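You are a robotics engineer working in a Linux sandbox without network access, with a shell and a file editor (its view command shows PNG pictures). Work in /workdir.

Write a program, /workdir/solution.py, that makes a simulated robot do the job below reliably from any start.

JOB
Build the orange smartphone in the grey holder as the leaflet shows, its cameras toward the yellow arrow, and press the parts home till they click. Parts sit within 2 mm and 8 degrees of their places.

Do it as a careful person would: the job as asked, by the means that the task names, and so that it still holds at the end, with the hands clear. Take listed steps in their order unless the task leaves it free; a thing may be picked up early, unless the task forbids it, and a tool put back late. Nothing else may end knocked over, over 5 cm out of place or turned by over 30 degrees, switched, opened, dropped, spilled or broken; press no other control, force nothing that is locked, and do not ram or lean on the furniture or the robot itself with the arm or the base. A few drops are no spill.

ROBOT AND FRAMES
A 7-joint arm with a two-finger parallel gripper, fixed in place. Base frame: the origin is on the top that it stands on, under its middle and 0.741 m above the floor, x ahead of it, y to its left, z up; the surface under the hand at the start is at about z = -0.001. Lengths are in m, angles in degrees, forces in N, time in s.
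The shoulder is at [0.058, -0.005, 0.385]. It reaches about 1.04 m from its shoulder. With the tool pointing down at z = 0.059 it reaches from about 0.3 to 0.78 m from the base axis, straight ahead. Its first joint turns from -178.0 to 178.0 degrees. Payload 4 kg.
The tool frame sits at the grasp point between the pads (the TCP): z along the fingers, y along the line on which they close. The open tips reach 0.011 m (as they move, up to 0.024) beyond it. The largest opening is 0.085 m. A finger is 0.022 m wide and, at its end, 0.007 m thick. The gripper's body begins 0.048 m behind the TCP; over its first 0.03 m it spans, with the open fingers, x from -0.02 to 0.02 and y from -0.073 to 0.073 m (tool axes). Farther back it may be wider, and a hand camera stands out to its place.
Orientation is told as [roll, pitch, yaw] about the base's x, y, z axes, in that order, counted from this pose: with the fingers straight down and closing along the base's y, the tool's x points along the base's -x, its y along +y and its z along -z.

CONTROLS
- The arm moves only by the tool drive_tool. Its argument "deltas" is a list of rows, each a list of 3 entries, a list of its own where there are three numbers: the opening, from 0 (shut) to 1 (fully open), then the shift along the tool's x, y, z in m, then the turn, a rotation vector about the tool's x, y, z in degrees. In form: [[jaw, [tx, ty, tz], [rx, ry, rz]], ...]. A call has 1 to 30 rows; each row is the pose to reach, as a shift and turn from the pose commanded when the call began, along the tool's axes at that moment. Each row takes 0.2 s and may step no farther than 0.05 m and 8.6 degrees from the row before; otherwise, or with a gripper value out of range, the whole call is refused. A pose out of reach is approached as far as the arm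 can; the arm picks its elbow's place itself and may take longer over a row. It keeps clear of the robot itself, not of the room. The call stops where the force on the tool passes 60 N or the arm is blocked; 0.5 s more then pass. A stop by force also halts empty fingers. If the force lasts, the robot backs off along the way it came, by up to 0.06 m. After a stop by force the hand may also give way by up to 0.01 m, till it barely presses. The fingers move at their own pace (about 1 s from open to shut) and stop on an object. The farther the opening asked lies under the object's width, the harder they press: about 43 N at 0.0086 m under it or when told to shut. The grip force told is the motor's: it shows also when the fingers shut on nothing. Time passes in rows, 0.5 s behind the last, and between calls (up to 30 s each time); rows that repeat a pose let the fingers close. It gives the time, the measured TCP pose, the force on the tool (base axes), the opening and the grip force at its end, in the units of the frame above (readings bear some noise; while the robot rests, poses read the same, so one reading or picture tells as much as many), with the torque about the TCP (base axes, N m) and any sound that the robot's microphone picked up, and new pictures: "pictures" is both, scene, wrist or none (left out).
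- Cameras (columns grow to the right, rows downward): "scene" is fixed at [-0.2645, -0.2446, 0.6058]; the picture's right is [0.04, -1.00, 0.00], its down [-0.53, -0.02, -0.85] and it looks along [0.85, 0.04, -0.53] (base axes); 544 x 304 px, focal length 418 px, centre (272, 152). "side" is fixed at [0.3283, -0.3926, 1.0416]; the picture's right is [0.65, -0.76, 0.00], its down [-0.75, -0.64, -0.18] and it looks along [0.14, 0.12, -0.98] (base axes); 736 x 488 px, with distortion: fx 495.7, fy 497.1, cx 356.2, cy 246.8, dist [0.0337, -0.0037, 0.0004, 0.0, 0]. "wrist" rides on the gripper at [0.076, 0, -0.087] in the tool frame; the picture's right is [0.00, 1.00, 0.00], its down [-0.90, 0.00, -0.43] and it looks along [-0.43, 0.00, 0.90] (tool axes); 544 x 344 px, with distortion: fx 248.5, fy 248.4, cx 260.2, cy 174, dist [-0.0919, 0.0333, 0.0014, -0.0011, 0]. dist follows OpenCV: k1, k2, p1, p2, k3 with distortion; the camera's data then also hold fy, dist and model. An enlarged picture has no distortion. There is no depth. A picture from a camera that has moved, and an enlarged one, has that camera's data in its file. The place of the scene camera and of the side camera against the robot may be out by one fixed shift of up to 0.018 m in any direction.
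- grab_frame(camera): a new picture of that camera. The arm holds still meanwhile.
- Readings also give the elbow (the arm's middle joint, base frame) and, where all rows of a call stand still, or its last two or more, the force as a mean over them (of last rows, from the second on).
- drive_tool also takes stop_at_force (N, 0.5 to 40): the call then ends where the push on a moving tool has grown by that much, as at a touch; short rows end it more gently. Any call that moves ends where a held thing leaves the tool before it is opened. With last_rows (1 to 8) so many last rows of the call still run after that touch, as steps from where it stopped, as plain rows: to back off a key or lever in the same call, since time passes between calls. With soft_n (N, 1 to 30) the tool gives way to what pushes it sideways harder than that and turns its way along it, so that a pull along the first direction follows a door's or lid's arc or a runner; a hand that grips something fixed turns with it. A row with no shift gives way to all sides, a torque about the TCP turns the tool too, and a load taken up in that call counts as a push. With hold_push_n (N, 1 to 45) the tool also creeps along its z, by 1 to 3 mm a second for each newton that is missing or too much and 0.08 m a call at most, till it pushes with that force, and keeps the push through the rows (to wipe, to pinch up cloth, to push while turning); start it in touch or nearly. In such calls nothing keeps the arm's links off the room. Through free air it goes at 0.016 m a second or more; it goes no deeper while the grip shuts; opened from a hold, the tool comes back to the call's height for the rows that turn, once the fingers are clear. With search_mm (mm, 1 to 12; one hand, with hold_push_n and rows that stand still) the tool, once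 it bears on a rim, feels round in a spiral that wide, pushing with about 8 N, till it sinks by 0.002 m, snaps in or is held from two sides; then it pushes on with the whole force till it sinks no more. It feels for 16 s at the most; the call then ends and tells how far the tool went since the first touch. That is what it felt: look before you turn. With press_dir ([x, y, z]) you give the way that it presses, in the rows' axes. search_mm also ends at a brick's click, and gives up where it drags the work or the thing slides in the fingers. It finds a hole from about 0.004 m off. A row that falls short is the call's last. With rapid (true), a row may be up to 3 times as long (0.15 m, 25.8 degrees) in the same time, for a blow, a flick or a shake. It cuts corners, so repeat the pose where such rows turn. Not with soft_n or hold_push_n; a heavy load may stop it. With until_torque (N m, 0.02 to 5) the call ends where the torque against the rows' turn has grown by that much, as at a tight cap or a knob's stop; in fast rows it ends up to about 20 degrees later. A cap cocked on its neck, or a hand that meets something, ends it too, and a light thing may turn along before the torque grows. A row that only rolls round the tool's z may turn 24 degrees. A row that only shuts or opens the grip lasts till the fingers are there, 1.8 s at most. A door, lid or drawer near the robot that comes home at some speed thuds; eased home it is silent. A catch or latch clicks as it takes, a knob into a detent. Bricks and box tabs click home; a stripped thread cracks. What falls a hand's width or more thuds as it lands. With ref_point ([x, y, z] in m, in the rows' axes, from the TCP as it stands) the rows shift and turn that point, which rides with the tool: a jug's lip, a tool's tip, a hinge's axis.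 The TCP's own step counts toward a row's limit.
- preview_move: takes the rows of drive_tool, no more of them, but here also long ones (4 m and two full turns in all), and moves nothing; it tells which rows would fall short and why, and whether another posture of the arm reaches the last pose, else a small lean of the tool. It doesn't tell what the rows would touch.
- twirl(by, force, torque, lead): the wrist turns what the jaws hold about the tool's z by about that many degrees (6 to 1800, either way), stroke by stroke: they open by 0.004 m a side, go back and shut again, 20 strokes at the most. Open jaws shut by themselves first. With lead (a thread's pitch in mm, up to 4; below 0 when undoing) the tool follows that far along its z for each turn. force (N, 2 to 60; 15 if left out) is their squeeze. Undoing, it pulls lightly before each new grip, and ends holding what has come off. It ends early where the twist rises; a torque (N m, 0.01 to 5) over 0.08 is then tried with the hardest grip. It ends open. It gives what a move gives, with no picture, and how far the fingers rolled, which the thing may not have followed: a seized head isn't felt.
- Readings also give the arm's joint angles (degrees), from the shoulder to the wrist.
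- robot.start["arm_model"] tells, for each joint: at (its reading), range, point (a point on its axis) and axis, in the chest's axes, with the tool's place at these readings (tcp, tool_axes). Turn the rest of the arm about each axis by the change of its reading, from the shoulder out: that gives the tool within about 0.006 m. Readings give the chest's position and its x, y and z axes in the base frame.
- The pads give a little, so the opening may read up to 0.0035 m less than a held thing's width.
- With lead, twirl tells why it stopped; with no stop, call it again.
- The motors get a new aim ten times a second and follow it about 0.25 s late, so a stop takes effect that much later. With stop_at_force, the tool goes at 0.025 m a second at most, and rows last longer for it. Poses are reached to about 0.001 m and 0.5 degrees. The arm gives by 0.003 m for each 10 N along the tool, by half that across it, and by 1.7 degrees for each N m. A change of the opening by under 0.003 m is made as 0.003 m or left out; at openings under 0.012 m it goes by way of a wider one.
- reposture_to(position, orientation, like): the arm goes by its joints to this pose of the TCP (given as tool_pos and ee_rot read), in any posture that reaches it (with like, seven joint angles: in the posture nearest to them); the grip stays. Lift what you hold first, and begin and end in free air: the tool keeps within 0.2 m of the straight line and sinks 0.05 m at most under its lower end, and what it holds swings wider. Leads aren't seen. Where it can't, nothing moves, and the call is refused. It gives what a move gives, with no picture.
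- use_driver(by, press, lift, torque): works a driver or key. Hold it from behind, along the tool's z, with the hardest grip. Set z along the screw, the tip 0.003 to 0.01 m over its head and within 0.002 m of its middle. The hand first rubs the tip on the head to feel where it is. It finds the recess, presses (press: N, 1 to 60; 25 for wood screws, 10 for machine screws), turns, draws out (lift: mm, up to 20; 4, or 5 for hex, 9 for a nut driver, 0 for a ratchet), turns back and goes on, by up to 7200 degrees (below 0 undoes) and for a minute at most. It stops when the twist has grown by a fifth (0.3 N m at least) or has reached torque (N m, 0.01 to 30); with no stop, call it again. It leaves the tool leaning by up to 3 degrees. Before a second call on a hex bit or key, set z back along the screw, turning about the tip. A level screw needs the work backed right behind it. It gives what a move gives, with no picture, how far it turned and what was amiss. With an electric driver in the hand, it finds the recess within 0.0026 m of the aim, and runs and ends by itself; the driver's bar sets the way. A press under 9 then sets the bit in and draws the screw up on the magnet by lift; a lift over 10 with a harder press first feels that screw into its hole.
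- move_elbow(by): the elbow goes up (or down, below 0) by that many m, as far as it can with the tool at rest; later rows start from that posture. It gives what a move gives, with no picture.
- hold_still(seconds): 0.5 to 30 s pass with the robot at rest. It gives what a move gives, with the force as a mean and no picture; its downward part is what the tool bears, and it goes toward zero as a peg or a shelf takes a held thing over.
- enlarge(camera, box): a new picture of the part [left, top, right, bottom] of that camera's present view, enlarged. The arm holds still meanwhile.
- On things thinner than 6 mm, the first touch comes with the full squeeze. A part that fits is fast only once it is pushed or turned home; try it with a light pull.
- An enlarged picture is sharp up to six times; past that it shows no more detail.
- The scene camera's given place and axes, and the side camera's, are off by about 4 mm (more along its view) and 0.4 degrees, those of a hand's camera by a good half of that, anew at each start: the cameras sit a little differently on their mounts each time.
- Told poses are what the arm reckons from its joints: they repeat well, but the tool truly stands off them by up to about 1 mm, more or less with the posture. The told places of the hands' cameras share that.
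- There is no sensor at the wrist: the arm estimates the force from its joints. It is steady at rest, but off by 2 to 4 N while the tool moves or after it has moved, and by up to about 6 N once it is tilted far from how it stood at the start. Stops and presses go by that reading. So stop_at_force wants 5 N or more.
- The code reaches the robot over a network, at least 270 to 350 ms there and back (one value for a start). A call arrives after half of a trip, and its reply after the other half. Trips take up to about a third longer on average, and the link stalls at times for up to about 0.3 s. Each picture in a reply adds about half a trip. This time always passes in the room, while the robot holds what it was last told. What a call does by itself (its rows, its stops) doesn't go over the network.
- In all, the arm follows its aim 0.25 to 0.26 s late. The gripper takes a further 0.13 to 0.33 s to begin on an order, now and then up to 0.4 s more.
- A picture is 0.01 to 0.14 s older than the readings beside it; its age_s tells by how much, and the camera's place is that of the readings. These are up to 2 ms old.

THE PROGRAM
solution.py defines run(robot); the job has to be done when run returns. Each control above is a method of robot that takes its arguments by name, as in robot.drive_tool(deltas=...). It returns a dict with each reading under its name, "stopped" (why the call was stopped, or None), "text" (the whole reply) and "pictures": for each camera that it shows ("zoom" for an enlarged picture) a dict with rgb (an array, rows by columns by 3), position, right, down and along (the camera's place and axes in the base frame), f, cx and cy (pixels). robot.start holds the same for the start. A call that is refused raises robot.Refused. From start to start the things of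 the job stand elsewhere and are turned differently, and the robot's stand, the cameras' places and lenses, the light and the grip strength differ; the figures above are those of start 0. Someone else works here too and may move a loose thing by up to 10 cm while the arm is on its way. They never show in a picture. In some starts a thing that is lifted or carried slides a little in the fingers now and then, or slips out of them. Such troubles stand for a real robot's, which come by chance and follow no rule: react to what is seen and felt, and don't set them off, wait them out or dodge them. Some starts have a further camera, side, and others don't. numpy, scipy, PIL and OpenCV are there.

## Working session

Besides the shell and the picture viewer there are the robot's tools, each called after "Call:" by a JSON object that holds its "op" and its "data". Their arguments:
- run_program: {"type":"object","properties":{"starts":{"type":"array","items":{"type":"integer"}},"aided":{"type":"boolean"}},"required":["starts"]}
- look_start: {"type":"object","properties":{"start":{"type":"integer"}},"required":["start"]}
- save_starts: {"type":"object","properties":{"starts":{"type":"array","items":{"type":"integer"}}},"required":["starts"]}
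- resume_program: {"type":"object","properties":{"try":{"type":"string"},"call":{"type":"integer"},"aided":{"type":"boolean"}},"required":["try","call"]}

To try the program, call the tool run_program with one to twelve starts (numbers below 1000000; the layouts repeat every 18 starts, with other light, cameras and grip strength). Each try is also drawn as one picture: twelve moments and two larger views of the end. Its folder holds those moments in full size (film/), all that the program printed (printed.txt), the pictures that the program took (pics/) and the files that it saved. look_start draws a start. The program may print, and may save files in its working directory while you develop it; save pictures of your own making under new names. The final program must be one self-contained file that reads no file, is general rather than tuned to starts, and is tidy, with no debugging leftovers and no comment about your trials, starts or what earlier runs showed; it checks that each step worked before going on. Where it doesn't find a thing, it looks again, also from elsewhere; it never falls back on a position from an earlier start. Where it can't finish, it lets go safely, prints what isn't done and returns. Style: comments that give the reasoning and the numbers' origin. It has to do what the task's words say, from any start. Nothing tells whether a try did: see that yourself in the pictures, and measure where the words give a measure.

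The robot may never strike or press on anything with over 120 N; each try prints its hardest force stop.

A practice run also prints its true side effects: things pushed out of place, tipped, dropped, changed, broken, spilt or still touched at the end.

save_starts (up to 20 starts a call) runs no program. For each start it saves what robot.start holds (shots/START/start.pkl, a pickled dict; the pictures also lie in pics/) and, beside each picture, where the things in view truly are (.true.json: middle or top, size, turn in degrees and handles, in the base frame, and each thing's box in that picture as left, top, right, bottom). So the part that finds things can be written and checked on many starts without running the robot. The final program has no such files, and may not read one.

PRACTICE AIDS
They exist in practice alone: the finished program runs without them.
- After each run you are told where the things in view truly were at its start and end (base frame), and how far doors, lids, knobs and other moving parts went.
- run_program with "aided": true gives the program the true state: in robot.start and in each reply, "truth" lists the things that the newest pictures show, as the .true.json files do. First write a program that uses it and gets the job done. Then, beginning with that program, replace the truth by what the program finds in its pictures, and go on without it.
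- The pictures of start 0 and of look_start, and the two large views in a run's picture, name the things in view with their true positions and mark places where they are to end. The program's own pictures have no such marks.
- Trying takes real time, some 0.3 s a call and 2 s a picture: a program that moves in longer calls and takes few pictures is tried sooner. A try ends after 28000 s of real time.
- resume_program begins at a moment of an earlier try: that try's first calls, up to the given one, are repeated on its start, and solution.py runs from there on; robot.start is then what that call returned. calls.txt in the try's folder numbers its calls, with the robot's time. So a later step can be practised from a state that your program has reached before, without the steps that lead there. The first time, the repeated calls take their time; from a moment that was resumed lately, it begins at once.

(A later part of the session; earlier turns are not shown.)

```bash
cd /workdir && ls && ls runs && cat dev/cfg.json | head -50 && wc src/* && df -h . | tail -1
```

```text
__pycache__
dev
leaflet.png
pics
runs
shots
solution.py
src
start0
063_start39
063_start47
063_start48
063_start50
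063_start56
063_start57
063_start58
063_start59
063_start60
063_start61
063_start62
063_start63
064_start14
064_start3
064_start47
064_start49
064_start5
064_start50
064_start51
064_start6
064_start9
065_start46
065_start65
065_start66
065_start67
065_start68
065_start69
065_start70
065_start71
065_start72
065_start73
065_start74
065_start76
081_start76
081_start77
081_start78
081_start79
081_start80
081_start81
081_start83
081_start84
081_start85
081_start86
081_start87
081_start88
082_start100
082_start89
082_start90
082_start91
082_start92
082_start93
082_start94
082_start95
082_start96
082_start97
082_start98
082_start99
083_start101
083_start102
083_start103
083_start104
083_start105
083_start106
083_start107
083_start108
083_start109
083_start110
083_start111
083_start112
{"tries":99,"real":2700,"calls":1300,"groups":{
"102":["nudge",["frame","cover"],"glass",14],
"104":["nudge",["frame","cover"],"glass",14],
"105":["nudge",["frame","rear","cover"],"glass",14],
"111":["nudge",["frame","cover"],"sensor",14],
"101":["nudge",["frame","main","large"],"small",14],
"103":["nudge",["frame","main","large"],"small",14],
"106":["grip","glass",[[9,0],[9,4]],10],
"107":["grip","small",[[9,0],[9,4]],10],
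"108":["toss",["frame"],["jack","earpiece","front","rear","motor","memory","sim","speaker"],"side"],
"109":["toss",["frame"],["front","rear","motor","jack","earpiece","memory","sim","speaker"],"side"],
"110":["toss",["frame"],["jack","earpiece","front","rear","motor","memory","sim","speaker"],"plate"],
"112":["toss",["frame"],["jack","earpiece","front","rear","motor","memory","sim","speaker"]]}}
   67   191  1469 src/1_geometry.py
  238  1945 13018 src/2_kit.py
  294  2114 15366 src/3_vision.py
  223  1500 11560 src/4_arm.py
  333  2844 20875 src/5_bench.py
  635  4867 37317 src/6_job.py
 1790 13461 99605 total
/dev/vda        252G   13G   69G  15% /
```

```bash
cd /workdir && cat src/5_bench.py
```

```text
# ----------------------------------------------------------------- the bench

MAT, STAND = 3.8, 7.0  # a mat's thickness, and the height of the stands that carry the parts on it
SURVEY = 310.0  # the TCP's height for looking round, above the leaflets
CARRY = 72.0  # the TCP's height above the table on the way, clear of the finished phone
LIKELY, SURE = 0.45, 0.7  # the least score of a thing that is partly hidden, and the most that another thing gets
TILE = 130.0  # so much of the table shows the smallest part well enough in one picture
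CELL, REACH = 1.5, 800  # the size of a cell in the map of the table, and how many there are to each side
FLAT = (2, 2, 0.01, 0.1, 0.1, 5)  # how far off the pose of a level thing at a known height may be
HELD = (2, 2, 0.01, 0.5, 0.5, 2)  # the same for a part between the pads
AFAR = (4, 4, 1.5, 0.1, 0.1, 5)  # the same for a level thing seen from high up, whose size tells little of its height
LEVEL = (4, 4, 4, 0.1, 0.1, 5)  # the same for a level thing seen from close by
FREE = (6, 6, 6, 8, 8, 5)  # the same for a thing that lies anyhow
# Points on the outside of the hand and its camera, and of the wrist behind them, in the tool's axes.
HULL = np.array([(93, 0, -93), (80, 25, -85), (80, -25, -85), (-51, 0, -78), (45, 0, -150), (-45, 0, -150)]
                + [(0, side * y, z) for side in (1, -1) for y, z in ((45, -20), (70, -55), (45, -150))])
WRIST = np.array([(0, y, z) for y in (-55, 55) for z in (-230, -310, -390)])
# What a wide view shows at a pixel: bare table; one of the kit's mats; either; either, or anything that they surround.
BARE, MATS, FLOORING, LOW = range(4)


def floor_masks(view):
    """The table has little red in its colour, and the mats have still less."""
    tint, table = hue(cv2.blur(view.rgb, (3, 3)))[0], hue(TABLE)[0]
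    table = np.median(np.vstack([tint[norm(tint - table, axis=2) < 0.11], table]), axis=0)
    bare = (norm(tint - table, axis=2) < 0.11).astype(np.uint8)
    plain = cv2.morphologyEx(bare | (tint[..., 0] < table[0]), cv2.MORPH_OPEN, np.ones((5, 5)))
    # A loose part may have a mat's colour, but it covers less than 900 pixels.
    _, patches, stats, _ = cv2.connectedComponentsWithStats(cv2.morphologyEx(plain & ~bare, cv2.MORPH_OPEN, np.ones((5, 5))))
    mats = ((patches > 0) & (stats[patches, cv2.CC_STAT_AREA] > 900)).astype(np.uint8)
    mats, flooring = (cv2.morphologyEx(mask, cv2.MORPH_CLOSE, np.ones((19, 19))) for mask in (mats, plain))
    return cv2.medianBlur(bare, 3), binary_fill_holes(mats & ~bare), flooring, binary_fill_holes(plain)


class Bench:
    """Finds things, and keeps track of where they are and where there is room."""

    def __init__(self, robot, arm):
        self.robot, self.arm = robot, arm
        self.at = {}  # the latest pose of each thing whose place is known
        self.last = {}  # where each lost part was last
        self.fallen = set()  # the parts that may not be face up
        self.shapes = {}  # the shape that each part shows
        self.stands = {}  # boxes round the stands that parts were taken from
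        self.mirages = []  # (part, pose) where a closer look did not find it
        self.overviews = []  # (wide view, its masks)
        self.table = 0.0
        self.mats = np.zeros((2 * REACH + 1,) * 2)  # a map of the table; positive where the latest views show a mat

    def shape(self, part):
        return self.shapes.get(part, part)

    def note(self, part, shape, T):
        """The kit is laid out the way round that it goes in, so of like turns the one nearest to the holder's is taken."""
        if shape.folds:
            askew = yaw_of(T) - yaw_of(self.at[HOLDER])
            turn = wrap(askew, 360 / shape.folds) - askew
        elif tilt_of(T) > 10:  # a round part that leans is to be taken across its level diameter
            turn = np.degrees(np.arctan2(T[2, 1], T[2, 0]))
        else:  # and a level one square to the stands near it, or the fingers might take its own stand along
            nearest = min((box[0] for box in self.fixtures()), key=lambda P: apart(P, T))
            turn = (yaw_of(nearest) - yaw_of(T)) * (shape is part)
        self.at[part], self.shapes[part] = T @ level(yaw=turn), shape

    def note_stand(self, part, T, top):
        half = np.append(part.size * (0.3, 0.4) + 0.4, 0)  # a stand is 0.6 by 0.8 of its part
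        self.stands.setdefault(part, (raised(T, top - T[2, 3]), -half, half))

    def lose(self, part, T):
        self.at.pop(part, None)
        self.last[part] = T

    def find_holder(self):
        """The fixed cameras suggest where the holder is and the hand's camera confirms it."""
        def suggestions():
            for camera in sorted(set(self.robot.start["pictures"]) - {"wrist"}):
                view = View(self.robot.grab_frame(camera=camera)["pictures"][camera])
                yield from (s.T for s in spot(view, HOLDER, level(450, 0, self.table), 850)[:2] if s.score > 0.3)
            for bearing, distance in itertools.product((0, -40, 40, -80, 80), (400, 650)):
                yield level(yaw=bearing) @ level(distance, 0, self.table)

        for guess in suggestions():
            view = self.oversee(guess[:3, 3])
            for sighting in spot(view, HOLDER, guess, 250, spread=(5, 5, 10, 0.1, 0.1, 5)):
                # Nothing but the arrow tells its two ends apart.
                ways = [flattened(sighting.T) @ level(yaw=yaw) for yaw in (0, 180)]
                arrows = [likeness(view, ARROW, T @ level(y=HOLDER.faces[-1].y)) for T in ways]
                if sighting.score > 0.5 and max(arrows) > min(arrows) + 0.15:
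                    self.at[HOLDER], self.table = ways[np.argmax(arrows)], sighting.T[2, 3]
                    return
        raise Trouble("the holder is not in sight")

    def oversee(self, point):
        """Takes a wide view from high above a point, or from as near to that as the arm gets."""
        arm = self.arm
        out = point[:2] - arm.shoulder[:2]
        place = arm.shoulder[:2] + out * np.clip(norm(out), 300, 670) / norm(out)
        arm.jaw = 0
        arm.travel(arm.upright(*place, SURVEY, np.copysign(90, arm.joints[6])), SURVEY)
        view = arm.look()
        self.chart(view)
        return view

    def chart(self, view):
        masks = floor_masks(view)
        self.overviews.append((view, masks))
        (column, row), n = (view.T[:2, 3] / CELL).astype(int), 220
        points = lattice(level(column * CELL, row * CELL), n, CELL, self.table + MAT / 2)
        votes = cv2.remap(2.0 * masks[MATS] - 1, view.pixels(points).astype(np.float32), None, cv2.INTER_LINEAR)
        window = self.mats[REACH + row - n:REACH + row + n + 1, REACH + column - n:REACH + column + n + 1]
        window += 0.6 * view.shows(points) * (votes - window)

    def tiles(self, near, half):
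        """Enlarged pictures of the table round the holder, outward from `near`, each with the pose of its middle."""
        tiles = carry(self.at[HOLDER], [(x * TILE, y * TILE, 0) for x in range(-3, 4) for y in (-2, -1, 0, 1)])
        tiles = [near] + [t for t in tiles if norm(t[:2] - near[:2]) > 30]
        while tiles:
            # The hand stays where it is for as long as that gives a good view of some tile.
            offsets = abs(carry(inv(self.arm.T), tiles))
            handy = (offsets[:, 0] < 55) & (offsets[:, 1] < 210) & (self.arm.T[2, 3] > SURVEY - 10)
            k = np.argmin(norm(tiles - near, axis=1) - 1000 * handy)
            tile = tiles.pop(k)
            if not handy[k]:
                try:
                    self.oversee(tile)
                except Trouble as trouble:
                    print(f"{trouble}; looking elsewhere")
                    continue
            middle = level(*tile[:2], self.table + 6, yaw_of(self.arm.T))
            yield self.arm.look(carry(middle, [(x, y, 0) for x in (-half, half) for y in (-half, half)])), middle

    def survey(self, parts):
        """Looks over the table until each of the parts has been seen clearly."""
        best = dict.fromkeys(sorted(parts, key=lambda part: -part.size.prod()), LIKELY)
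        half = TILE / 2 + 20 + 0.7 * min(part.size.max() for part in parts)
        for view, middle in self.tiles(self.at[HOLDER][:3, 3], half):
            for sighting in (s for part in best if best[part] < SURE for s in spot(view, part, middle, half + 15, spread=AFAR)):
                part, z = sighting.shape, np.clip(sighting.T[2, 3], self.table, self.table + MAT + STAND)
                T = view.slide(flattened(sighting.T), z)
                # Screws, pockets and chips look like small parts, and these like each other.
                unsure = [p for p in parts if best[p] < SURE or p.size.max() < 30]
                if not self.may_lie_at(T, LOW) or part.size.max() < 30 and not self.vacant(T[:3, 3], 0, *unsure):
                    continue
                rivals = [p for p in parts if p is part or p in self.at and apart(self.at[p], T) < 6]
                score, bar = sighting.seen_in(view), max(best[p] for p in rivals)
                if score < max(bar - 0.1, 0.3) or bar > 0.85:
                    continue
                close = self.arm.look(carry(T, part.corners(16)))
                score = max([s.seen_in(close) for s in spot(close, part, T, 5, 8, AFAR)], default=0)
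                if score > bar:
                    for rival in rivals:
                        best[rival] = LIKELY
                        self.at.pop(rival, None)
                    best[part] = score
                    self.note(part, part, T)
            if min(best.values()) >= SURE:
                return

    def may_lie_at(self, T, layer):
        """Rules out the robot's bolts, the pictures on the leaflets, and with FLOORING other people's things."""
        return norm(T[:2, 3]) > 150 and self.seen_against(T[None, :3, 3], layer).max() > 0 or apart(T, self.at[HOLDER]) < 100

    def credit(self, part, shape, T):
        """How far a sighting is to be believed, going by where it is."""
        def alike(face):
            return norm(hue(face.colour)[0] - hue(shape.faces[0].colour)[0]) < 0.4

        # The top of another thing may look like the part; any patch of like colour may look like its plain back.
        patches = [(P @ level(face.x, face.y), face.w * face.h) for thing, P in self.at.items()
                   if thing is not part and apart(T, P) < 100 and (thing in (HOLDER, FRAME) or not self.covered(thing))
                   for face in (thing.faces[:1] if shape is part and thing is not HOLDER else thing.faces) if alike(face)]
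        if shape is not part:
            patches += [(P @ level(*np.add(low, high) / 2), np.subtract(high, low)[:2].prod()) for P, low, high in self.fixtures()]
        twin = any(apart(T, P) < 5 and 0.35 < area / shape.size.prod() < 2 for P, area in patches)
        twin |= shape is not part and not self.vacant(T[:3, 3], 0, part, FRAME, *(
            thing for thing in self.at if thing.faces[0].colour != shape.faces[0].colour))
        misled = sum(p is part and apart(T, P) < 5 for p, P in self.mirages)
        return self.may_lie_at(T, LOW if shape is part else FLOORING) * 0.55 ** twin * 0.85 ** misled

    def search(self, part):
        """Finds a lost part, however it lies. What might be it is enlarged and read, outward from where it was."""
        near, half = self.last.get(part, self.at[HOLDER]), TILE / 2 + 12 + 0.7 * part.size.max()
        best, read = Sighting(0.4, None, None), []
        self.fallen.add(part)
        for k, (view, middle) in enumerate(self.tiles(near[:3, 3], half)):
            on_holder = apart(middle, self.at[HOLDER]) < half + 60
            hints = [s.T for z in (0, BED)[:1 + on_holder] for shape in [part] + part.overturned
                     for s in spot(view, shape, raised(middle, z), half + 15, spread=AFAR)
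                     if s.score > (0.25 if shape is part else 0.45) and self.credit(part, shape, self.land(view, s.T)) > 0.6]
            hints += [T for T in blobs(view, part, middle, half) if apart(T, self.at[HOLDER]) > 30
                      and self.credit(part, part.overturned[0], self.land(view, T)) > 0.6 and self.vacant(T[:3, 3], 2, HOLDER)]
            for T in [flattened(near)] * (k == 0) + [self.land(view, T) for T in hints]:
                if best.score < 0.65 and not any(apart(T, P) < 6 for P in read):
                    read.append(T)
                    close = self.arm.look(carry(T, part.corners(16)))
                    for sighting in self.readings(part, close, T, 6 + part.size.max() / 8):
                        P = self.land(close, flattened(sighting.T))
                        score = sighting.score * self.credit(part, sighting.shape, P) * (1 - apart(P, near) / 2000)
                        if score > best.score:
                            best = Sighting(score, P, sighting.shape)
            if best.score > (0.65 if k < 4 else 0.55):
                break
        if best.T is None:
            raise Trouble(f"the {part.name} is not in sight")
        self.note(part, part, best.T)  # how it lies is left to a closer look
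        if best.shape is part and best.score > SURE:
            self.fallen.discard(part)

    def land(self, view, T):
        """Moves a pose along the line of sight onto whatever is known to be there."""
        ray = np.array([view.slide(T, self.table + z) for z in np.arange(36.5, -1, -1)])
        return ray[np.argmax(self.depths(ray[:, :3, 3], None) > 0)]

    def readings(self, part, view, T, radius):
        """How a part may lie within `radius` of T, going by one picture; the likeliest way comes first."""
        low = flattened(self.land(view, T))
        heights = {3 * round(z / 3) for z in (T[2, 3], low[2, 3], self.table + MAT + STAND)}
        flat = [view.slide(flattened(T), z) for z in heights]
        leaning = [raised(low, 4) @ level(yaw=yaw) @ pose(turn=(0, tilt, 0)) for yaw in range(0, 360, 45)
                   for tilt in (20, 40, 58) if np.sin(np.radians(tilt)) * part.size.min() < BED]
        found, beneath = [], view.behind([FRAME.box(P) for thing, P in self.at.items() if thing is FRAME and part is not FRAME])
        # A plain shape also fits the outline of the part face up, so it has to fit much better.
        ways = [([part], flat + [T] * int(tilt_of(T) > 3), FREE, 1), ([part], leaning, FREE, 0.9),
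                (part.overturned[:1], flat, FREE, 0.8), (part.overturned[1:], flat, LEVEL, 0.78)]
        for shapes, guesses, spread, weight in ways if part in self.fallen else ways[:2]:
            if not any(s.score > SURE and s.shape is part for s in found):
                found += [Sighting(s.score * weight, s.T, shape) for shape in shapes for guess in guesses
                          for s in spot(beneath if guess[2, 3] < self.table + BED - 9 else view, shape, guess, radius, spread=spread)[:1]
                          if shape is not part or part not in self.fallen or shows_face(view, part, s.T)]
        return sorted((s for s in found if s.score > LIKELY), key=lambda s: -s.score)

    def examine(self, part):
        """Measures a loose part from close by, however it lies and whatever it lies on; returns the view."""
        arm, T = self.arm, self.at[part]

        def look_from_above(aside):
            here = arm.T
            ahead = 45 - np.clip(carry(inv(here), T[:3, 3])[0], 0, 45)
            arm.move(arm.within_reach(pose(flattened(here)[:3, :2] @ (ahead, aside)) @ here))
            second = arm.look(carry(T, part.corners(16)))
            arm.move(here)
            return second

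        self.lose(part, T)
        view = arm.look(carry(T, part.corners(16)))
        found = self.readings(part, view, T, 16)
        if not found:  # a lamp may be mirrored in it
            view = look_from_above(50)
            found = self.readings(part, view, T, 16)
        if not found:
            self.mirages.append((part, T))
            raise Trouble(f"the {part.name} is not where it was")
        # A screw's head or an empty pocket beside it may look more like it than it does itself.
        places = [self.land(view, flattened(s.T)) for s in found]
        place = places[np.argmax([s.score * (0.01 + self.credit(part, s.shape, P)) for s, P in zip(found, places)])]
        found = [s for s, P in zip(found, places) if apart(P, place) < 3 + part.size.max() / 3]
        T, shape = found[0].T, found[0].shape
        if shape is part and tilt_of(T) > 10 and part.size.max() < 30:
            # In one picture a small thing's tilt looks like its mirror image; a second picture tells them apart.
            views = [view, look_from_above(-35)]
            T = max((fit(part, views, s.T, FREE, 2) for s in found[:8] if s.shape is part), key=lambda f: f[1])[0]
        if shape is not part:  # a bare outline tells little of the distance
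            T = flattened(fit(shape, [view], self.land(view, flattened(T)), FLAT, 2)[0])
        # The tilt of a small thing is uncertain: it counts only if it lifts a corner noticeably.
        elif np.ptp(carry(T, shape.corners())[::2, 2]) < 1.5 or tilt_of(T) < 1.5:
            T = flattened(fit(shape, [view], flattened(T), LEVEL)[0])
            T = view.slide(T, max(T[2, 3], self.table))
            self.fallen.discard(part)
        if shape in part.overturned[1:]:
            T, shape = on_side(view, part, shape, T), part
        self.note(part, shape, T)
        return view

    def fixtures(self):
        return [(self.at[HOLDER], low, high) for low, high in HOLDER_BOXES] + list(self.stands.values())

    def covered(self, part):
        return self.overlap(carry(self.at[part], [(0, 0, part.height)]), part) > 0

    def hidden(self, part, T):
        """The share of a part's corners that other things hide from the camera of a hand at T."""
        top = carry(self.at[part], self.shape(part).corners(-1)[1::2])
        rays = top + np.linspace(0.02, 0.16, 8)[:, None, None] * ((T @ self.arm.mount)[:3, 3] - top)
        return (self.depths(rays.reshape(-1, 3), part).reshape(-1, 4).max(0) > 0).mean()

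    def on_mat(self, points):
        column, row = np.clip(points[:, :2] / CELL + REACH + 0.5, 0, 2 * REACH).astype(int).T
        return self.mats[row, column] > 0

    def depths(self, points, but):
        """How far each point would have to rise to be clear of the table, the mats and all things but one."""
        depths = self.table + MAT * self.on_mat(points) - points[:, 2]
        boxes = self.fixtures() + [self.shape(thing).box(T, 0.3) for thing, T in self.at.items() if thing not in (HOLDER, but)]
        span = norm(np.ptp(points, axis=0)) + 110
        for T, low, high in boxes:
            if norm(T[:2, 3] - points[0, :2]) < span:
                q = carry(inv(T), points)
                over = ((q[:, :2] > low[:2]) & (q[:, :2] < high[:2])).all(1) & (tilt_of(T) < 50 or q[:, 2] > low[2])
                sunk = T is self.at.get(FRAME) and np.max([face.depth(q[over]) for face in FRAME.faces[2:]], 0) > 1
                depths[over] = np.maximum(depths[over], high[2] - (RIM - FLOOR) * sunk - q[over, 2])
        return depths

    def overlap(self, points, but):
        return self.depths(points, but).max()

    def vacant(self, points, margin, *but):
        """Whether points, seen from above, are `margin` clear of all known things but some."""
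        return np.all([(abs(carry(inv(flattened(T)), points)[..., :2]) > self.shape(thing).size / 2 + margin).any(-1)
                       for thing, T in self.at.items() if thing not in but], 0)

    def seen_against(self, points, layer):
        """For each wide view, 1 where it shows a point against that layer, -1 against anything else, 0 if not at all."""
        votes = []
        for view, masks in self.overviews:
            column, row = np.moveaxis(np.clip(view.pixels(points), 0, view.shape - 1).round().astype(int), -1, 0)
            votes.append(view.shows(points) * (2 * masks[layer][row, column].astype(int) - 1))
        return np.array(votes)

    def bare(self, points, but=None):
        return (self.seen_against(points, BARE).sum(0) > 0) & ~self.on_mat(points) & self.vacant(points, 3, but)

    def doubts(self, T):
        """How many points of the hand would be where the camera has not seen through to the table."""
        return (self.seen_against(carry(T, HULL), LOW).max(0) < 1).sum()

    def roomy(self, T, but):
        """Whether a hand that leans far has only low things under it, and only flooring where it comes close."""
        points = carry(T, np.vstack([HULL, WRIST]))
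        below, heights = points * (1, 1, 0) + (0, 0, self.table), points[:, 2] - self.table
        return (((self.seen_against(below, LOW).max(0) > 0) | (heights > 280))
                & ((self.seen_against(below, FLOORING).max(0) > 0) | (heights > 50))
                & (self.bare(below, but) | (heights > MAT + STAND + 10))).all()
```

```bash
cd /workdir && sed -n 1,330p src/6_job.py
```

```text
# ------------------------------------------------------------------- the job

PLAY = 2.5  # between a part and each open pad
BITE = 4.2  # with less of a part's side between them, the chamfered tips tend to ride up over it
SQUEEZE = 9.0  # an opening so far under a part's width gives the full grip
BEAR = 1.5  # a fingertip that drags a part is sent so far below the touch; the arm gives 1 mm for about 2.5 N
LEANS = sorted([*range(-20, 20, 4), *range(20, 61, 5)], key=abs)  # the camera is on the high side above 0
OVER = (65, -57)  # the utmost leans at which the hand's body, and its camera, still clear the table


class Grip:
    """A way to hold a part.

    The pads close along the y axis of `origin`, a pose in the part's axes. The hand is shifted along
    the pads and leant about that axis. The tips' lowest corner is `foot` above the origin.
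    """

    def __init__(self, width, origin, shift, lean, foot, side=BITE):
        self.width, self.origin, self.shift, self.lean, self.side = width, origin, shift, lean, side
        angle, tip = np.radians(abs(lean)) + 1e-9, fingertip(width)
        # Leaning pads meet the part only on either side of their low corner; that stretch is centred.
        ahead, behind = min((side - foot) / np.tan(angle), 2 * PAD * np.cos(angle)), (side - foot) * np.tan(angle)
        middle = np.sign(lean) * (PAD * np.cos(angle) + (behind - ahead) / 2)
        self.T = origin @ pose((shift - middle, 0, foot + PAD * np.sin(angle)), (0, lean, 0)) @ DOWN @ level(z=-tip)
        # The fingers' outline as (distance from the pad, height above the tip), from gripping to open.
        play, half = PLAY * (width > 0), PAD + 0.8 * (abs(lean) < 15)
        outline = [(0.5, 0.9), (1.4, 0), (2.6, 0), (3.8, 0)] + [
            (u + play, h) for u, h in ((3.8, 0), (5.4, 1.6), (7, 3.2), (11, 10), (13, 14), (17, 21))]
        self.points = carry(self.T, [(x, s * (width / 2 + u), tip - h) for u, h in outline for s in (1, -1)
                                     for x in np.linspace(-half, half, 12)])

    def bite(self, edge):
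        """How deep between the pads some 3 mm of an edge lie; its points are 1 mm apart."""
        x, _, z = carry(inv(self.T), edge).T
        inside = (PAD - abs(x)) * (1 if abs(self.lean) > 30 else 9)  # a pad that leans far bites with its side
        return np.sort(np.minimum(fingertip(self.width) - z, inside + 1.4 * (inside > 0)))[-4]


def handles(shape, face, T):
    """The four ways to grip a face of a shape that lies at T, each for a hand that stands as upright as it can.

    Yields the grip's origin, the width, the length, the height, and points along the top edge.
    """
    for yaw in (0, 90, 180, 270):
        length, width = (face.h, face.w) if yaw % 180 else (face.w, face.h)
        middle, top = level(face.x, face.y, 0, yaw), min(face.z + 0.3 + shape.legs * bool(yaw % 180), shape.height)
        righted = pose(turn=(0, np.degrees(np.arctan2(*(T @ middle)[2, [0, 2]])), 0))
        x, _, z = carry(inv(righted), [(u * length / 2, 0, v) for u in (-1, 1) for v in (0, top)]).T
        straight = max(length / 2 - face.r, 1.5)
        edge = carry(middle, [(u, 0, top) for u in np.linspace(-straight, straight, int(2 * straight) + 1)])
        yield middle @ righted @ pose((x.mean(), 0, z.min())), width, length, np.ptp(z), edge


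@dataclass
class Hold:
    """A part in the hand, and what is to become of it."""
    part: Model
    grip: Grip
    release: float  # the hand's lean if the part is laid aside
    direct: bool = False  # whether it can go straight to its seat
    T: np.ndarray = None  # its pose in the tool's axes
    taken: np.ndarray = None  # the same before it was lifted


class Job:
    def __init__(self, robot):
        self.arm = Arm(robot)
        self.bench = Bench(robot, self.arm)
        self.at = self.bench.at
        self.hold = None
        self.built, self.clicked = [], []  # the steps that are done, and those of them that a catch holds
        self.tried = []  # the hand's poses in the latest grips, as long as they fail
        self.dragged = []  # the places that parts were dragged from and toward
        self.dazzled = []  # the hand's poses in which the camera did not make out what it held
        self.tosses = itertools.cycle((-48, -53, -43, -57))  # a small part that is turned over drops and may bounce back

    def seat(self, step):
        return self.at[step.base] @ step.seat

    def travel(self, goal):
        self.arm.travel(goal, self.bench.table + CARRY)

    def above(self, T):
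        return raised(T, max(self.bench.table + CARRY - T[2, 3], 12))

    def reaches(self, T):
        """Whether the arm gets to a pose and above it, short of the wrist's stops at 175 and 117 degrees."""
        arm, above = self.arm, self.above(T)
        return min(arm.leeway(T), arm.leeway(above)) > 4 and abs(arm.twist(T)) < 168 and arm.bend(above) < 105

    def feel(self, hand, doubt):
        """Touches down with the shut fingers within `doubt` of a pose of the hand; returns how much higher that was."""
        arm = self.arm
        arm.jaw = 0
        self.travel(raised(hand, doubt + 2))
        if not arm.touch(2 * doubt + 8):
            raise Trouble("there is nothing under the fingers")
        return arm.T[2, 3] - hand[2, 3]

    def prepare(self):
        """Finds the work, the true place of the hand's camera, and the holder's height."""
        arm, bench = self.arm, self.bench
        bench.find_holder()
        bench.survey([FRAME])
        if FRAME not in self.at:
            bench.search(FRAME)
        # The shut fingers stand out against the frame, and show where the camera sits on the hand.
        self.travel(arm.within_reach(arm.upright(*self.at[FRAME][:2, 3], bench.table + CARRY)))
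        sides = np.array([[0, 0, 1, PAD], [1, 0, 0, 0], [0, 1, 0, 3.6], [0, 0, 0, 1.0]])
        view = arm.look(carry(arm.T @ sides, FINGERS.corners(8)))
        view.boxes = []
        sightings = spot(view, FINGERS, arm.T @ sides, 8, 0, (4, 4, 4, 0.01, 0.01, 0.01))
        if not sightings:
            raise Trouble("the camera does not make out the fingers")
        # The seam between the pads narrows with the grip's strength, so colours count for more than edges here.
        fingers = max(sightings, key=lambda s: s.score * likeness(view, FINGERS, s.T) ** 4)
        arm.mount = pose(sides[:3, 3] - (inv(arm.T) @ fingers.T)[:3, 3]) @ arm.mount
        # The fingers are too small to tell the camera's distance well. The frame tells it, once it is touched.
        bench.examine(FRAME)
        T = self.at[FRAME]
        height = T[2, 3] + self.feel(level(*carry(T, (0, 0, FLOOR + fingertip(0))), yaw_of(arm.T)) @ DOWN, 4)
        arm.rise(12)
        bench.examine(FRAME)
        ray = sides[:3, 3] - arm.mount[:3, 3]
        arm.mount = pose(ray / ray[2] * (self.at[FRAME][2, 3] - height)) @ arm.mount
        self.at[HOLDER][2, 3] += self.feel(arm.upright(*carry(self.at[HOLDER], (0, 0, BED + fingertip(0)))), 12)
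        bench.table = self.at[HOLDER][2, 3]
        arm.move(arm.within_reach(raised(arm.T, 110) @ level(-30)))
        sightings = spot(arm.look(), HOLDER, self.at[HOLDER], 20, 10, FLAT)
        if not sightings or sightings[0].score < 0.4:
            raise Trouble("the holder is not where it seemed")
        self.at[HOLDER] = flattened(sightings[0].T)
        bench.survey([step.part for step in STEPS[1:]])
        if NARROW_BRACKET in self.at:  # an empty stand hardly shows; on the mat, the wide bracket's is 48 mm from this one's
            bench.note_stand(WIDE_BRACKET, self.at[NARROW_BRACKET] @ level(y=-48), bench.table + MAT + STAND)

    def grips(self, part, leans):
        """The ways to take a part as it lies, each with the first of `leans` that works, and their costs."""
        arm, bench, T, shape = self.arm, self.bench, self.at[part], self.bench.shape(part)
        ground = carry(T, shape.corners())[:, 2].min()
        on_stand = ground > bench.table + MAT + 2.5 and bench.vacant(T[:3, 3], 0, *(set(self.at) - {HOLDER}))
        # Off its stand the port board is too thin for the tips, and is taken by the sides of its socket.
        face = shape.faces[1 if shape is PORT_BOARD and not on_stand and tilt_of(T) < 8 else 0]
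        for origin, width, length, side, edge in handles(shape, face, T):
            if tilt_of(T @ origin) > 40 or face is PORT_BOARD.faces[1] and width != face.w:
                continue
            within = max(length / 2 - face.r - PAD, PAD - length / 2, 5.5)
            shifts = {s * shift for shift in (0, within / 2, within, length / 2 - face.r + PAD - 4.5) for s in (1, -1)}
            for shift, foot in itertools.product(shifts, {np.clip(side - BITE, -1.7, limit) for limit in (0.3, side)}):
                for lean in leans if width < OPEN - 10 else ():
                    grip = Grip(width, origin, shift, lean, foot, side)
                    hand, points = T @ grip.T, carry(T, grip.points)
                    if lean and foot > 0.3 or not self.reaches(hand):
                        continue
                    lift = max(bench.overlap(points, part), ground - STAND * on_stand - points[:, 2].min(),
                               (shape.height_at(grip.points) - grip.points[:, 2]).max(), 0)
                    bite, doubts = grip.bite(edge - lift * T[2, :3]), bench.doubts(hand)
                    if bite > 1.6 and doubts < 7 and bench.overlap(carry(hand, HULL), part) - lift < -2:
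                        failed = sum(apart(hand, P) < 15 and abs(wrap(yaw_of(inv(hand) @ P), 180)) < 20 for P in self.tried)
                        flimsy = (part.legs or part is PORT_BOARD) and width < length  # by the long edges of a thin plate
                        yield grip, (0.3 * abs(shift) / within + 2 * (abs(shift) > within) + abs(shift) / 40
                                     + abs(lean - leans[0]) / 8 + tilt_of(T @ origin) / 6 + 0.3 * (foot > 0.3)
                                     + 3 * max(BITE - bite, 0) + lift / 10 + 0.4 * doubts + 2 * failed + 2 * flimsy
                                     + 4 * bench.hidden(part, self.above(hand))
                                     + min(abs(arm.twist(hand) - arm.twist(arm.T)), 90) / 200)
                        break

    def plan(self, step):
        """The best way to take a part, or None if it is out of reach as it lies."""
        arm, bench, part, options = self.arm, self.bench, step.part, []
        T, shape = self.at[part], bench.shape(part)
        there = raised(self.seat(step), max(step.release - 0.15, 1.8))
        for grip, cost in self.grips(part, LEANS):
            flat = np.degrees(np.arctan2(grip.T[2, 0], -grip.T[2, 2]))
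            if tilt_of(T) > 50:  # it is tipped far enough to topple, from the pads' lower corner
                options.append((cost + np.sign(flat) * (grip.shift / 5 - 1), Hold(part, grip, np.clip(flat, -52, 55))))
            options.append((cost + 14, Hold(part, grip, np.clip(flat, -25, max(grip.lean, 25)))))
            if shape is part and tilt_of(T) < 0.5 and abs(grip.lean) <= 12 and self.reaches(there @ grip.T):
                drop = max(bench.overlap(carry(there, grip.points), part), 0)
                swing = abs(arm.twist(there @ grip.T) - arm.twist(T @ grip.T))
                hidden = inv(grip.T)[0, 3] < 1 - PAD  # from the camera, behind the fingers
                hidden += sum(apart(there, P) < 50 and norm(turn_of(inv(P) @ there @ grip.T)) < 20 for P in self.dazzled) / 3
                options.append((cost + 1.5 * drop + 0.4 * bench.doubts(there @ grip.T) + swing / 600 + 3 * hidden,
                                Hold(part, grip, grip.lean, direct=True)))
        # A part on its face is taken by a hand that leans one way, and let go leaning the other way.
        # That brings it only a little past the vertical, so it is turned end over end, and topples best if slender.
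        for grip, cost in self.grips(part, OVER[:1]) if shape is part.overturned[0] else ():
            if bench.roomy(T @ grip.T, part):
                stout = part.height / part.size.prod() * grip.width
                options.append((cost - grip.shift / 5 + 15 * stout - 6 + abs(arm.twist(T @ grip.T)) / 60,
                                Hold(part, grip, OVER[1])))
        return min(options, key=lambda option: option[0])[1] if options else None

    def swing(self, part):
        """Turns a far part toward the robot, so that a leaning hand can take it by its sides.

        Its near end is drawn in or, if something lies in the way of that, its far end is pushed out.
        """
        arm, bench, T, ways = self.arm, self.bench, flattened(self.at[part]), []
        if part.size[0] > part.size[1]:
            T = T @ level(yaw=90)
        width, length = sorted(part.size)
        for outward in (False, True):
            toward = np.sign(carry(inv(T), arm.shoulder)) * (-1) ** outward
            start = level(*carry(T, toward * (-width / 2 - 18 - 12 * outward, 0.4 * length, 0)))
            swept = carry(T, toward * [(width / 2 + u * length, v * length, 0)
                                       for u in (0.1, 0.2, 0.3) for v in (0.1, 0.3, 0.5)])
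            # Going outward, the tips' end faces push; they have to be steep, or they slide over the part.
            poses = (start @ Grip(0, level(yaw=arm.heading(start @ DOWN)), 0, lean, 16, 16).T
                     for lean in LEANS if lean >= 40 or not outward)
            push = pose(T[:3, 0] * toward[0] * (16 + 0.3 * length))
            ways += [(0.2 * outward - bench.bare(swept, part).mean(), P, push) for P in poses
                     if self.reaches(raised(P, -16)) and self.reaches(push @ raised(P, -16))][:1]
        bench.lose(part, T)
        if not ways:
            bench.mirages.append((part, T))
            return
        _, goal, push = min(ways, key=lambda way: way[0])
        arm.jaw = 0
        self.travel(goal)
        arm.touch(26)
        arm.rise(4.5)  # the first 2.5 mm only unload the joints
        arm.drive(line(arm.T, push @ arm.T, 4), stop_at_force=12)
        arm.move(self.above(arm.T))

    def drag_out(self, part):
        """Drags a part that the fingers cannot get round to the most open ground near it."""
        arm, bench, T, shape = self.arm, self.bench, self.at[part], self.bench.shape(part)
        corners = carry(T, shape.corners(-2))
        foot = level(*corners.mean(0)[:2], corners[:, 2].min() + 1.2)
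        corners[:, 2] = foot[2, 3]
        around = lattice(foot, 6, (part.size.max() / 2 + 12) / 6).reshape(-1, 3)
        self.tried, ways = [], []
        bench.mirages.append((part, T))
        self.put_finger_on(part, raised(foot, np.ptp(carry(T, shape.corners())[:, 2]) - 1.2 - part.height),
                           turns=15, aside=PAD + shape.size.min() / 2 - 1.5)
        for yaw in range(0, 360, 15):
            for shift in carry(level(yaw=yaw), [(far, 0, 0) for far in range(10, 121, 5)]):
                crowding = (bench.depths(around + shift, part) > 0).mean()
                blocked = (bench.depths(corners + shift, part) > 0).mean()
                again = sum(apart(pose(shift) @ foot, P) < 20 for P in self.dragged)
                ways.append((crowding + blocked + 0.2 * again + norm(shift) / 500 + (arm.leeway(pose(shift) @ arm.T) < 10), *shift))
                if blocked > 0.3:
                    break
        shift, start = pose(min(ways)[1:]), raised(arm.T, -BEAR)
        bench.lose(part, shift @ T)
        self.dragged += [foot, shift @ foot]
        arm.drive([start, start] + line(start, shift @ start, 5), rest=1, stop_at_force=12)
        arm.rise(20)

    def approach(self, step):
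        """Goes above a part until a look from there confirms the way to take it; returns that way and the view."""
        arm, bench, part, view = self.arm, self.bench, step.part, None
        others = [other.part for other in STEPS if other not in self.built and other is not step]
        if len(self.tried) == 2 and others:  # one of them may have been moved into the fingers' way
            bench.survey(others)
        for k in range(10):
            if part not in self.at:
                bench.search(part)
            hold = self.plan(step)
            if hold is None and norm(arm.wrist(arm.upright(*self.at[part][:3, 3]))) > arm.spans[1] - 30:
                self.swing(part)
                continue
            if view and (hold is None or len(self.tried) > 2):
                self.drag_out(part)
                view = None
                continue
            hands = [self.at[part] @ hold.grip.T] if hold else [
                arm.upright(*self.at[part][:3, 3], twist) for twist in (0, -75, 75, -150, 150)]
            goal = arm.within_reach(min(map(self.above, hands), key=lambda hand: bench.hidden(part, hand)))
            if hold and view and arm.is_at(goal, 16):
                return hold, view
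            arm.jaw = min(hold.grip.width + 30, OPEN) if hold else OPEN  # out of the camera's way
            self.travel(goal)
            T, shape = self.at[part], bench.shape(part)
            view = bench.examine(part)
            if tilt_of(T) < 1 < tilt_of(self.at[part]):  # what it leans on may be a mat that has shifted
                bench.oversee(T[:3, 3])
                continue
            moved = abs(carry(inv(T) @ self.at[part], shape.corners()) - shape.corners()).max()
            if hold and k > 1 and bench.shape(part) is shape and moved < k + 1:  # two ways may be equally good
                return hold, view
        raise Trouble(f"there is no way to take the {part.name}")

    def pick(self, step):
        arm, bench, part = self.arm, self.bench, step.part
        hold, view = self.approach(step)
        T, shape, grip = self.at[part], bench.shape(part), hold.grip
        points = carry(T, grip.points)
        ground = points[:, 2].min() + bench.overlap(points, part)
        start = raised(T @ grip.T, max(ground - points[:, 2].min(), 0) + 4)
        arm.jaw = grip.width + 2 * PLAY
        arm.follow(line(arm.T, raised(start, grip.side + 4)) + [raised(start, grip.side + 2), raised(start, grip.side - 1), start])
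        # The camera is vague about heights, so the open fingers feel for the ground, unless another part is there.
        felt = bench.vacant(points, 0, part, HOLDER).all() and arm.touch(STAND + 14)
        if felt:
            tips = carry(arm.T, [(x, y * (arm.opening / 2 + 2.6), fingertip(arm.opening))
                                 for x in (-PAD, PAD) for y in (-1, 1)])[:, 2]
            ground = min(tips.mean(), tips.min() + 0.2)
        stand = ground + STAND - part.legs * (shape is part)  # legs hang over a stand
        under_tips = max(shape.height_at(grip.points).max(), 0)
        small, sink = part.size.max() < 30, 0
        # The heights that it may lie at, each with a bias: a small part that has never been moved is on its stand.
        heights = [(ground - under_tips, 0), (stand, -4 * (small and part not in bench.stands)),
                   (T[2, 3] + bench.overlap(carry(T, shape.corners(-1)[::2]), part), 2 + 4 * (len(self.tried) % 2))]
        height, _ = min(heights, key=lambda h: abs(h[0] - T[2, 3]) + h[1])
        if tilt_of(T) < 0.5 and abs(height - T[2, 3]) < (2.5 if shape is part and not small else 6):
            T = self.at[part] = flattened(fit(shape, [view], view.slide(T, height), FLAT)[0])
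            if height == stand:
                bench.note_stand(part, T, ground + STAND)
        else:  # its pose is too uncertain: it is laid flat first; a small part is also taken as low down as may be
            hold.direct, sink = False, 8 if small else 0.8
        lift = ground - carry(T, grip.points)[:, 2].min() + 0.1
        arm.settle(raised(T @ grip.T, max(lift, -sink)), carry(inv(grip.T), shape.corners()), (0.45, 0.45, 0.25))
        hold.T = hold.taken = inv(arm.T) @ T
        self.hold = hold
        self.tried.append(arm.T)
        arm.grip(grip.width + 1.5)
        # Tips that bear on the ground ride up less readily over a thin disc, or over the port's rounded socket.
        if under_tips or felt and lift > -0.3 and not part.folds and height != stand and grip.lean < 30:
            arm.rise(-4)
        arm.grip(grip.width - SQUEEZE)
        if abs(arm.opening - grip.width + 0.3) > 1.4:
            raise Trouble(f"the fingers missed the {part.name}")
        if hold.direct:
            self.check_hold(arm.look(carry(T, part.corners(24))), lifted=False)
            hold.taken = hold.T
        arm.drive([raised(arm.T, 2), raised(arm.T, 5)] + line(raised(arm.T, 5), self.above(arm.T), 10))
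        del self.at[part], self.tried[:]
```

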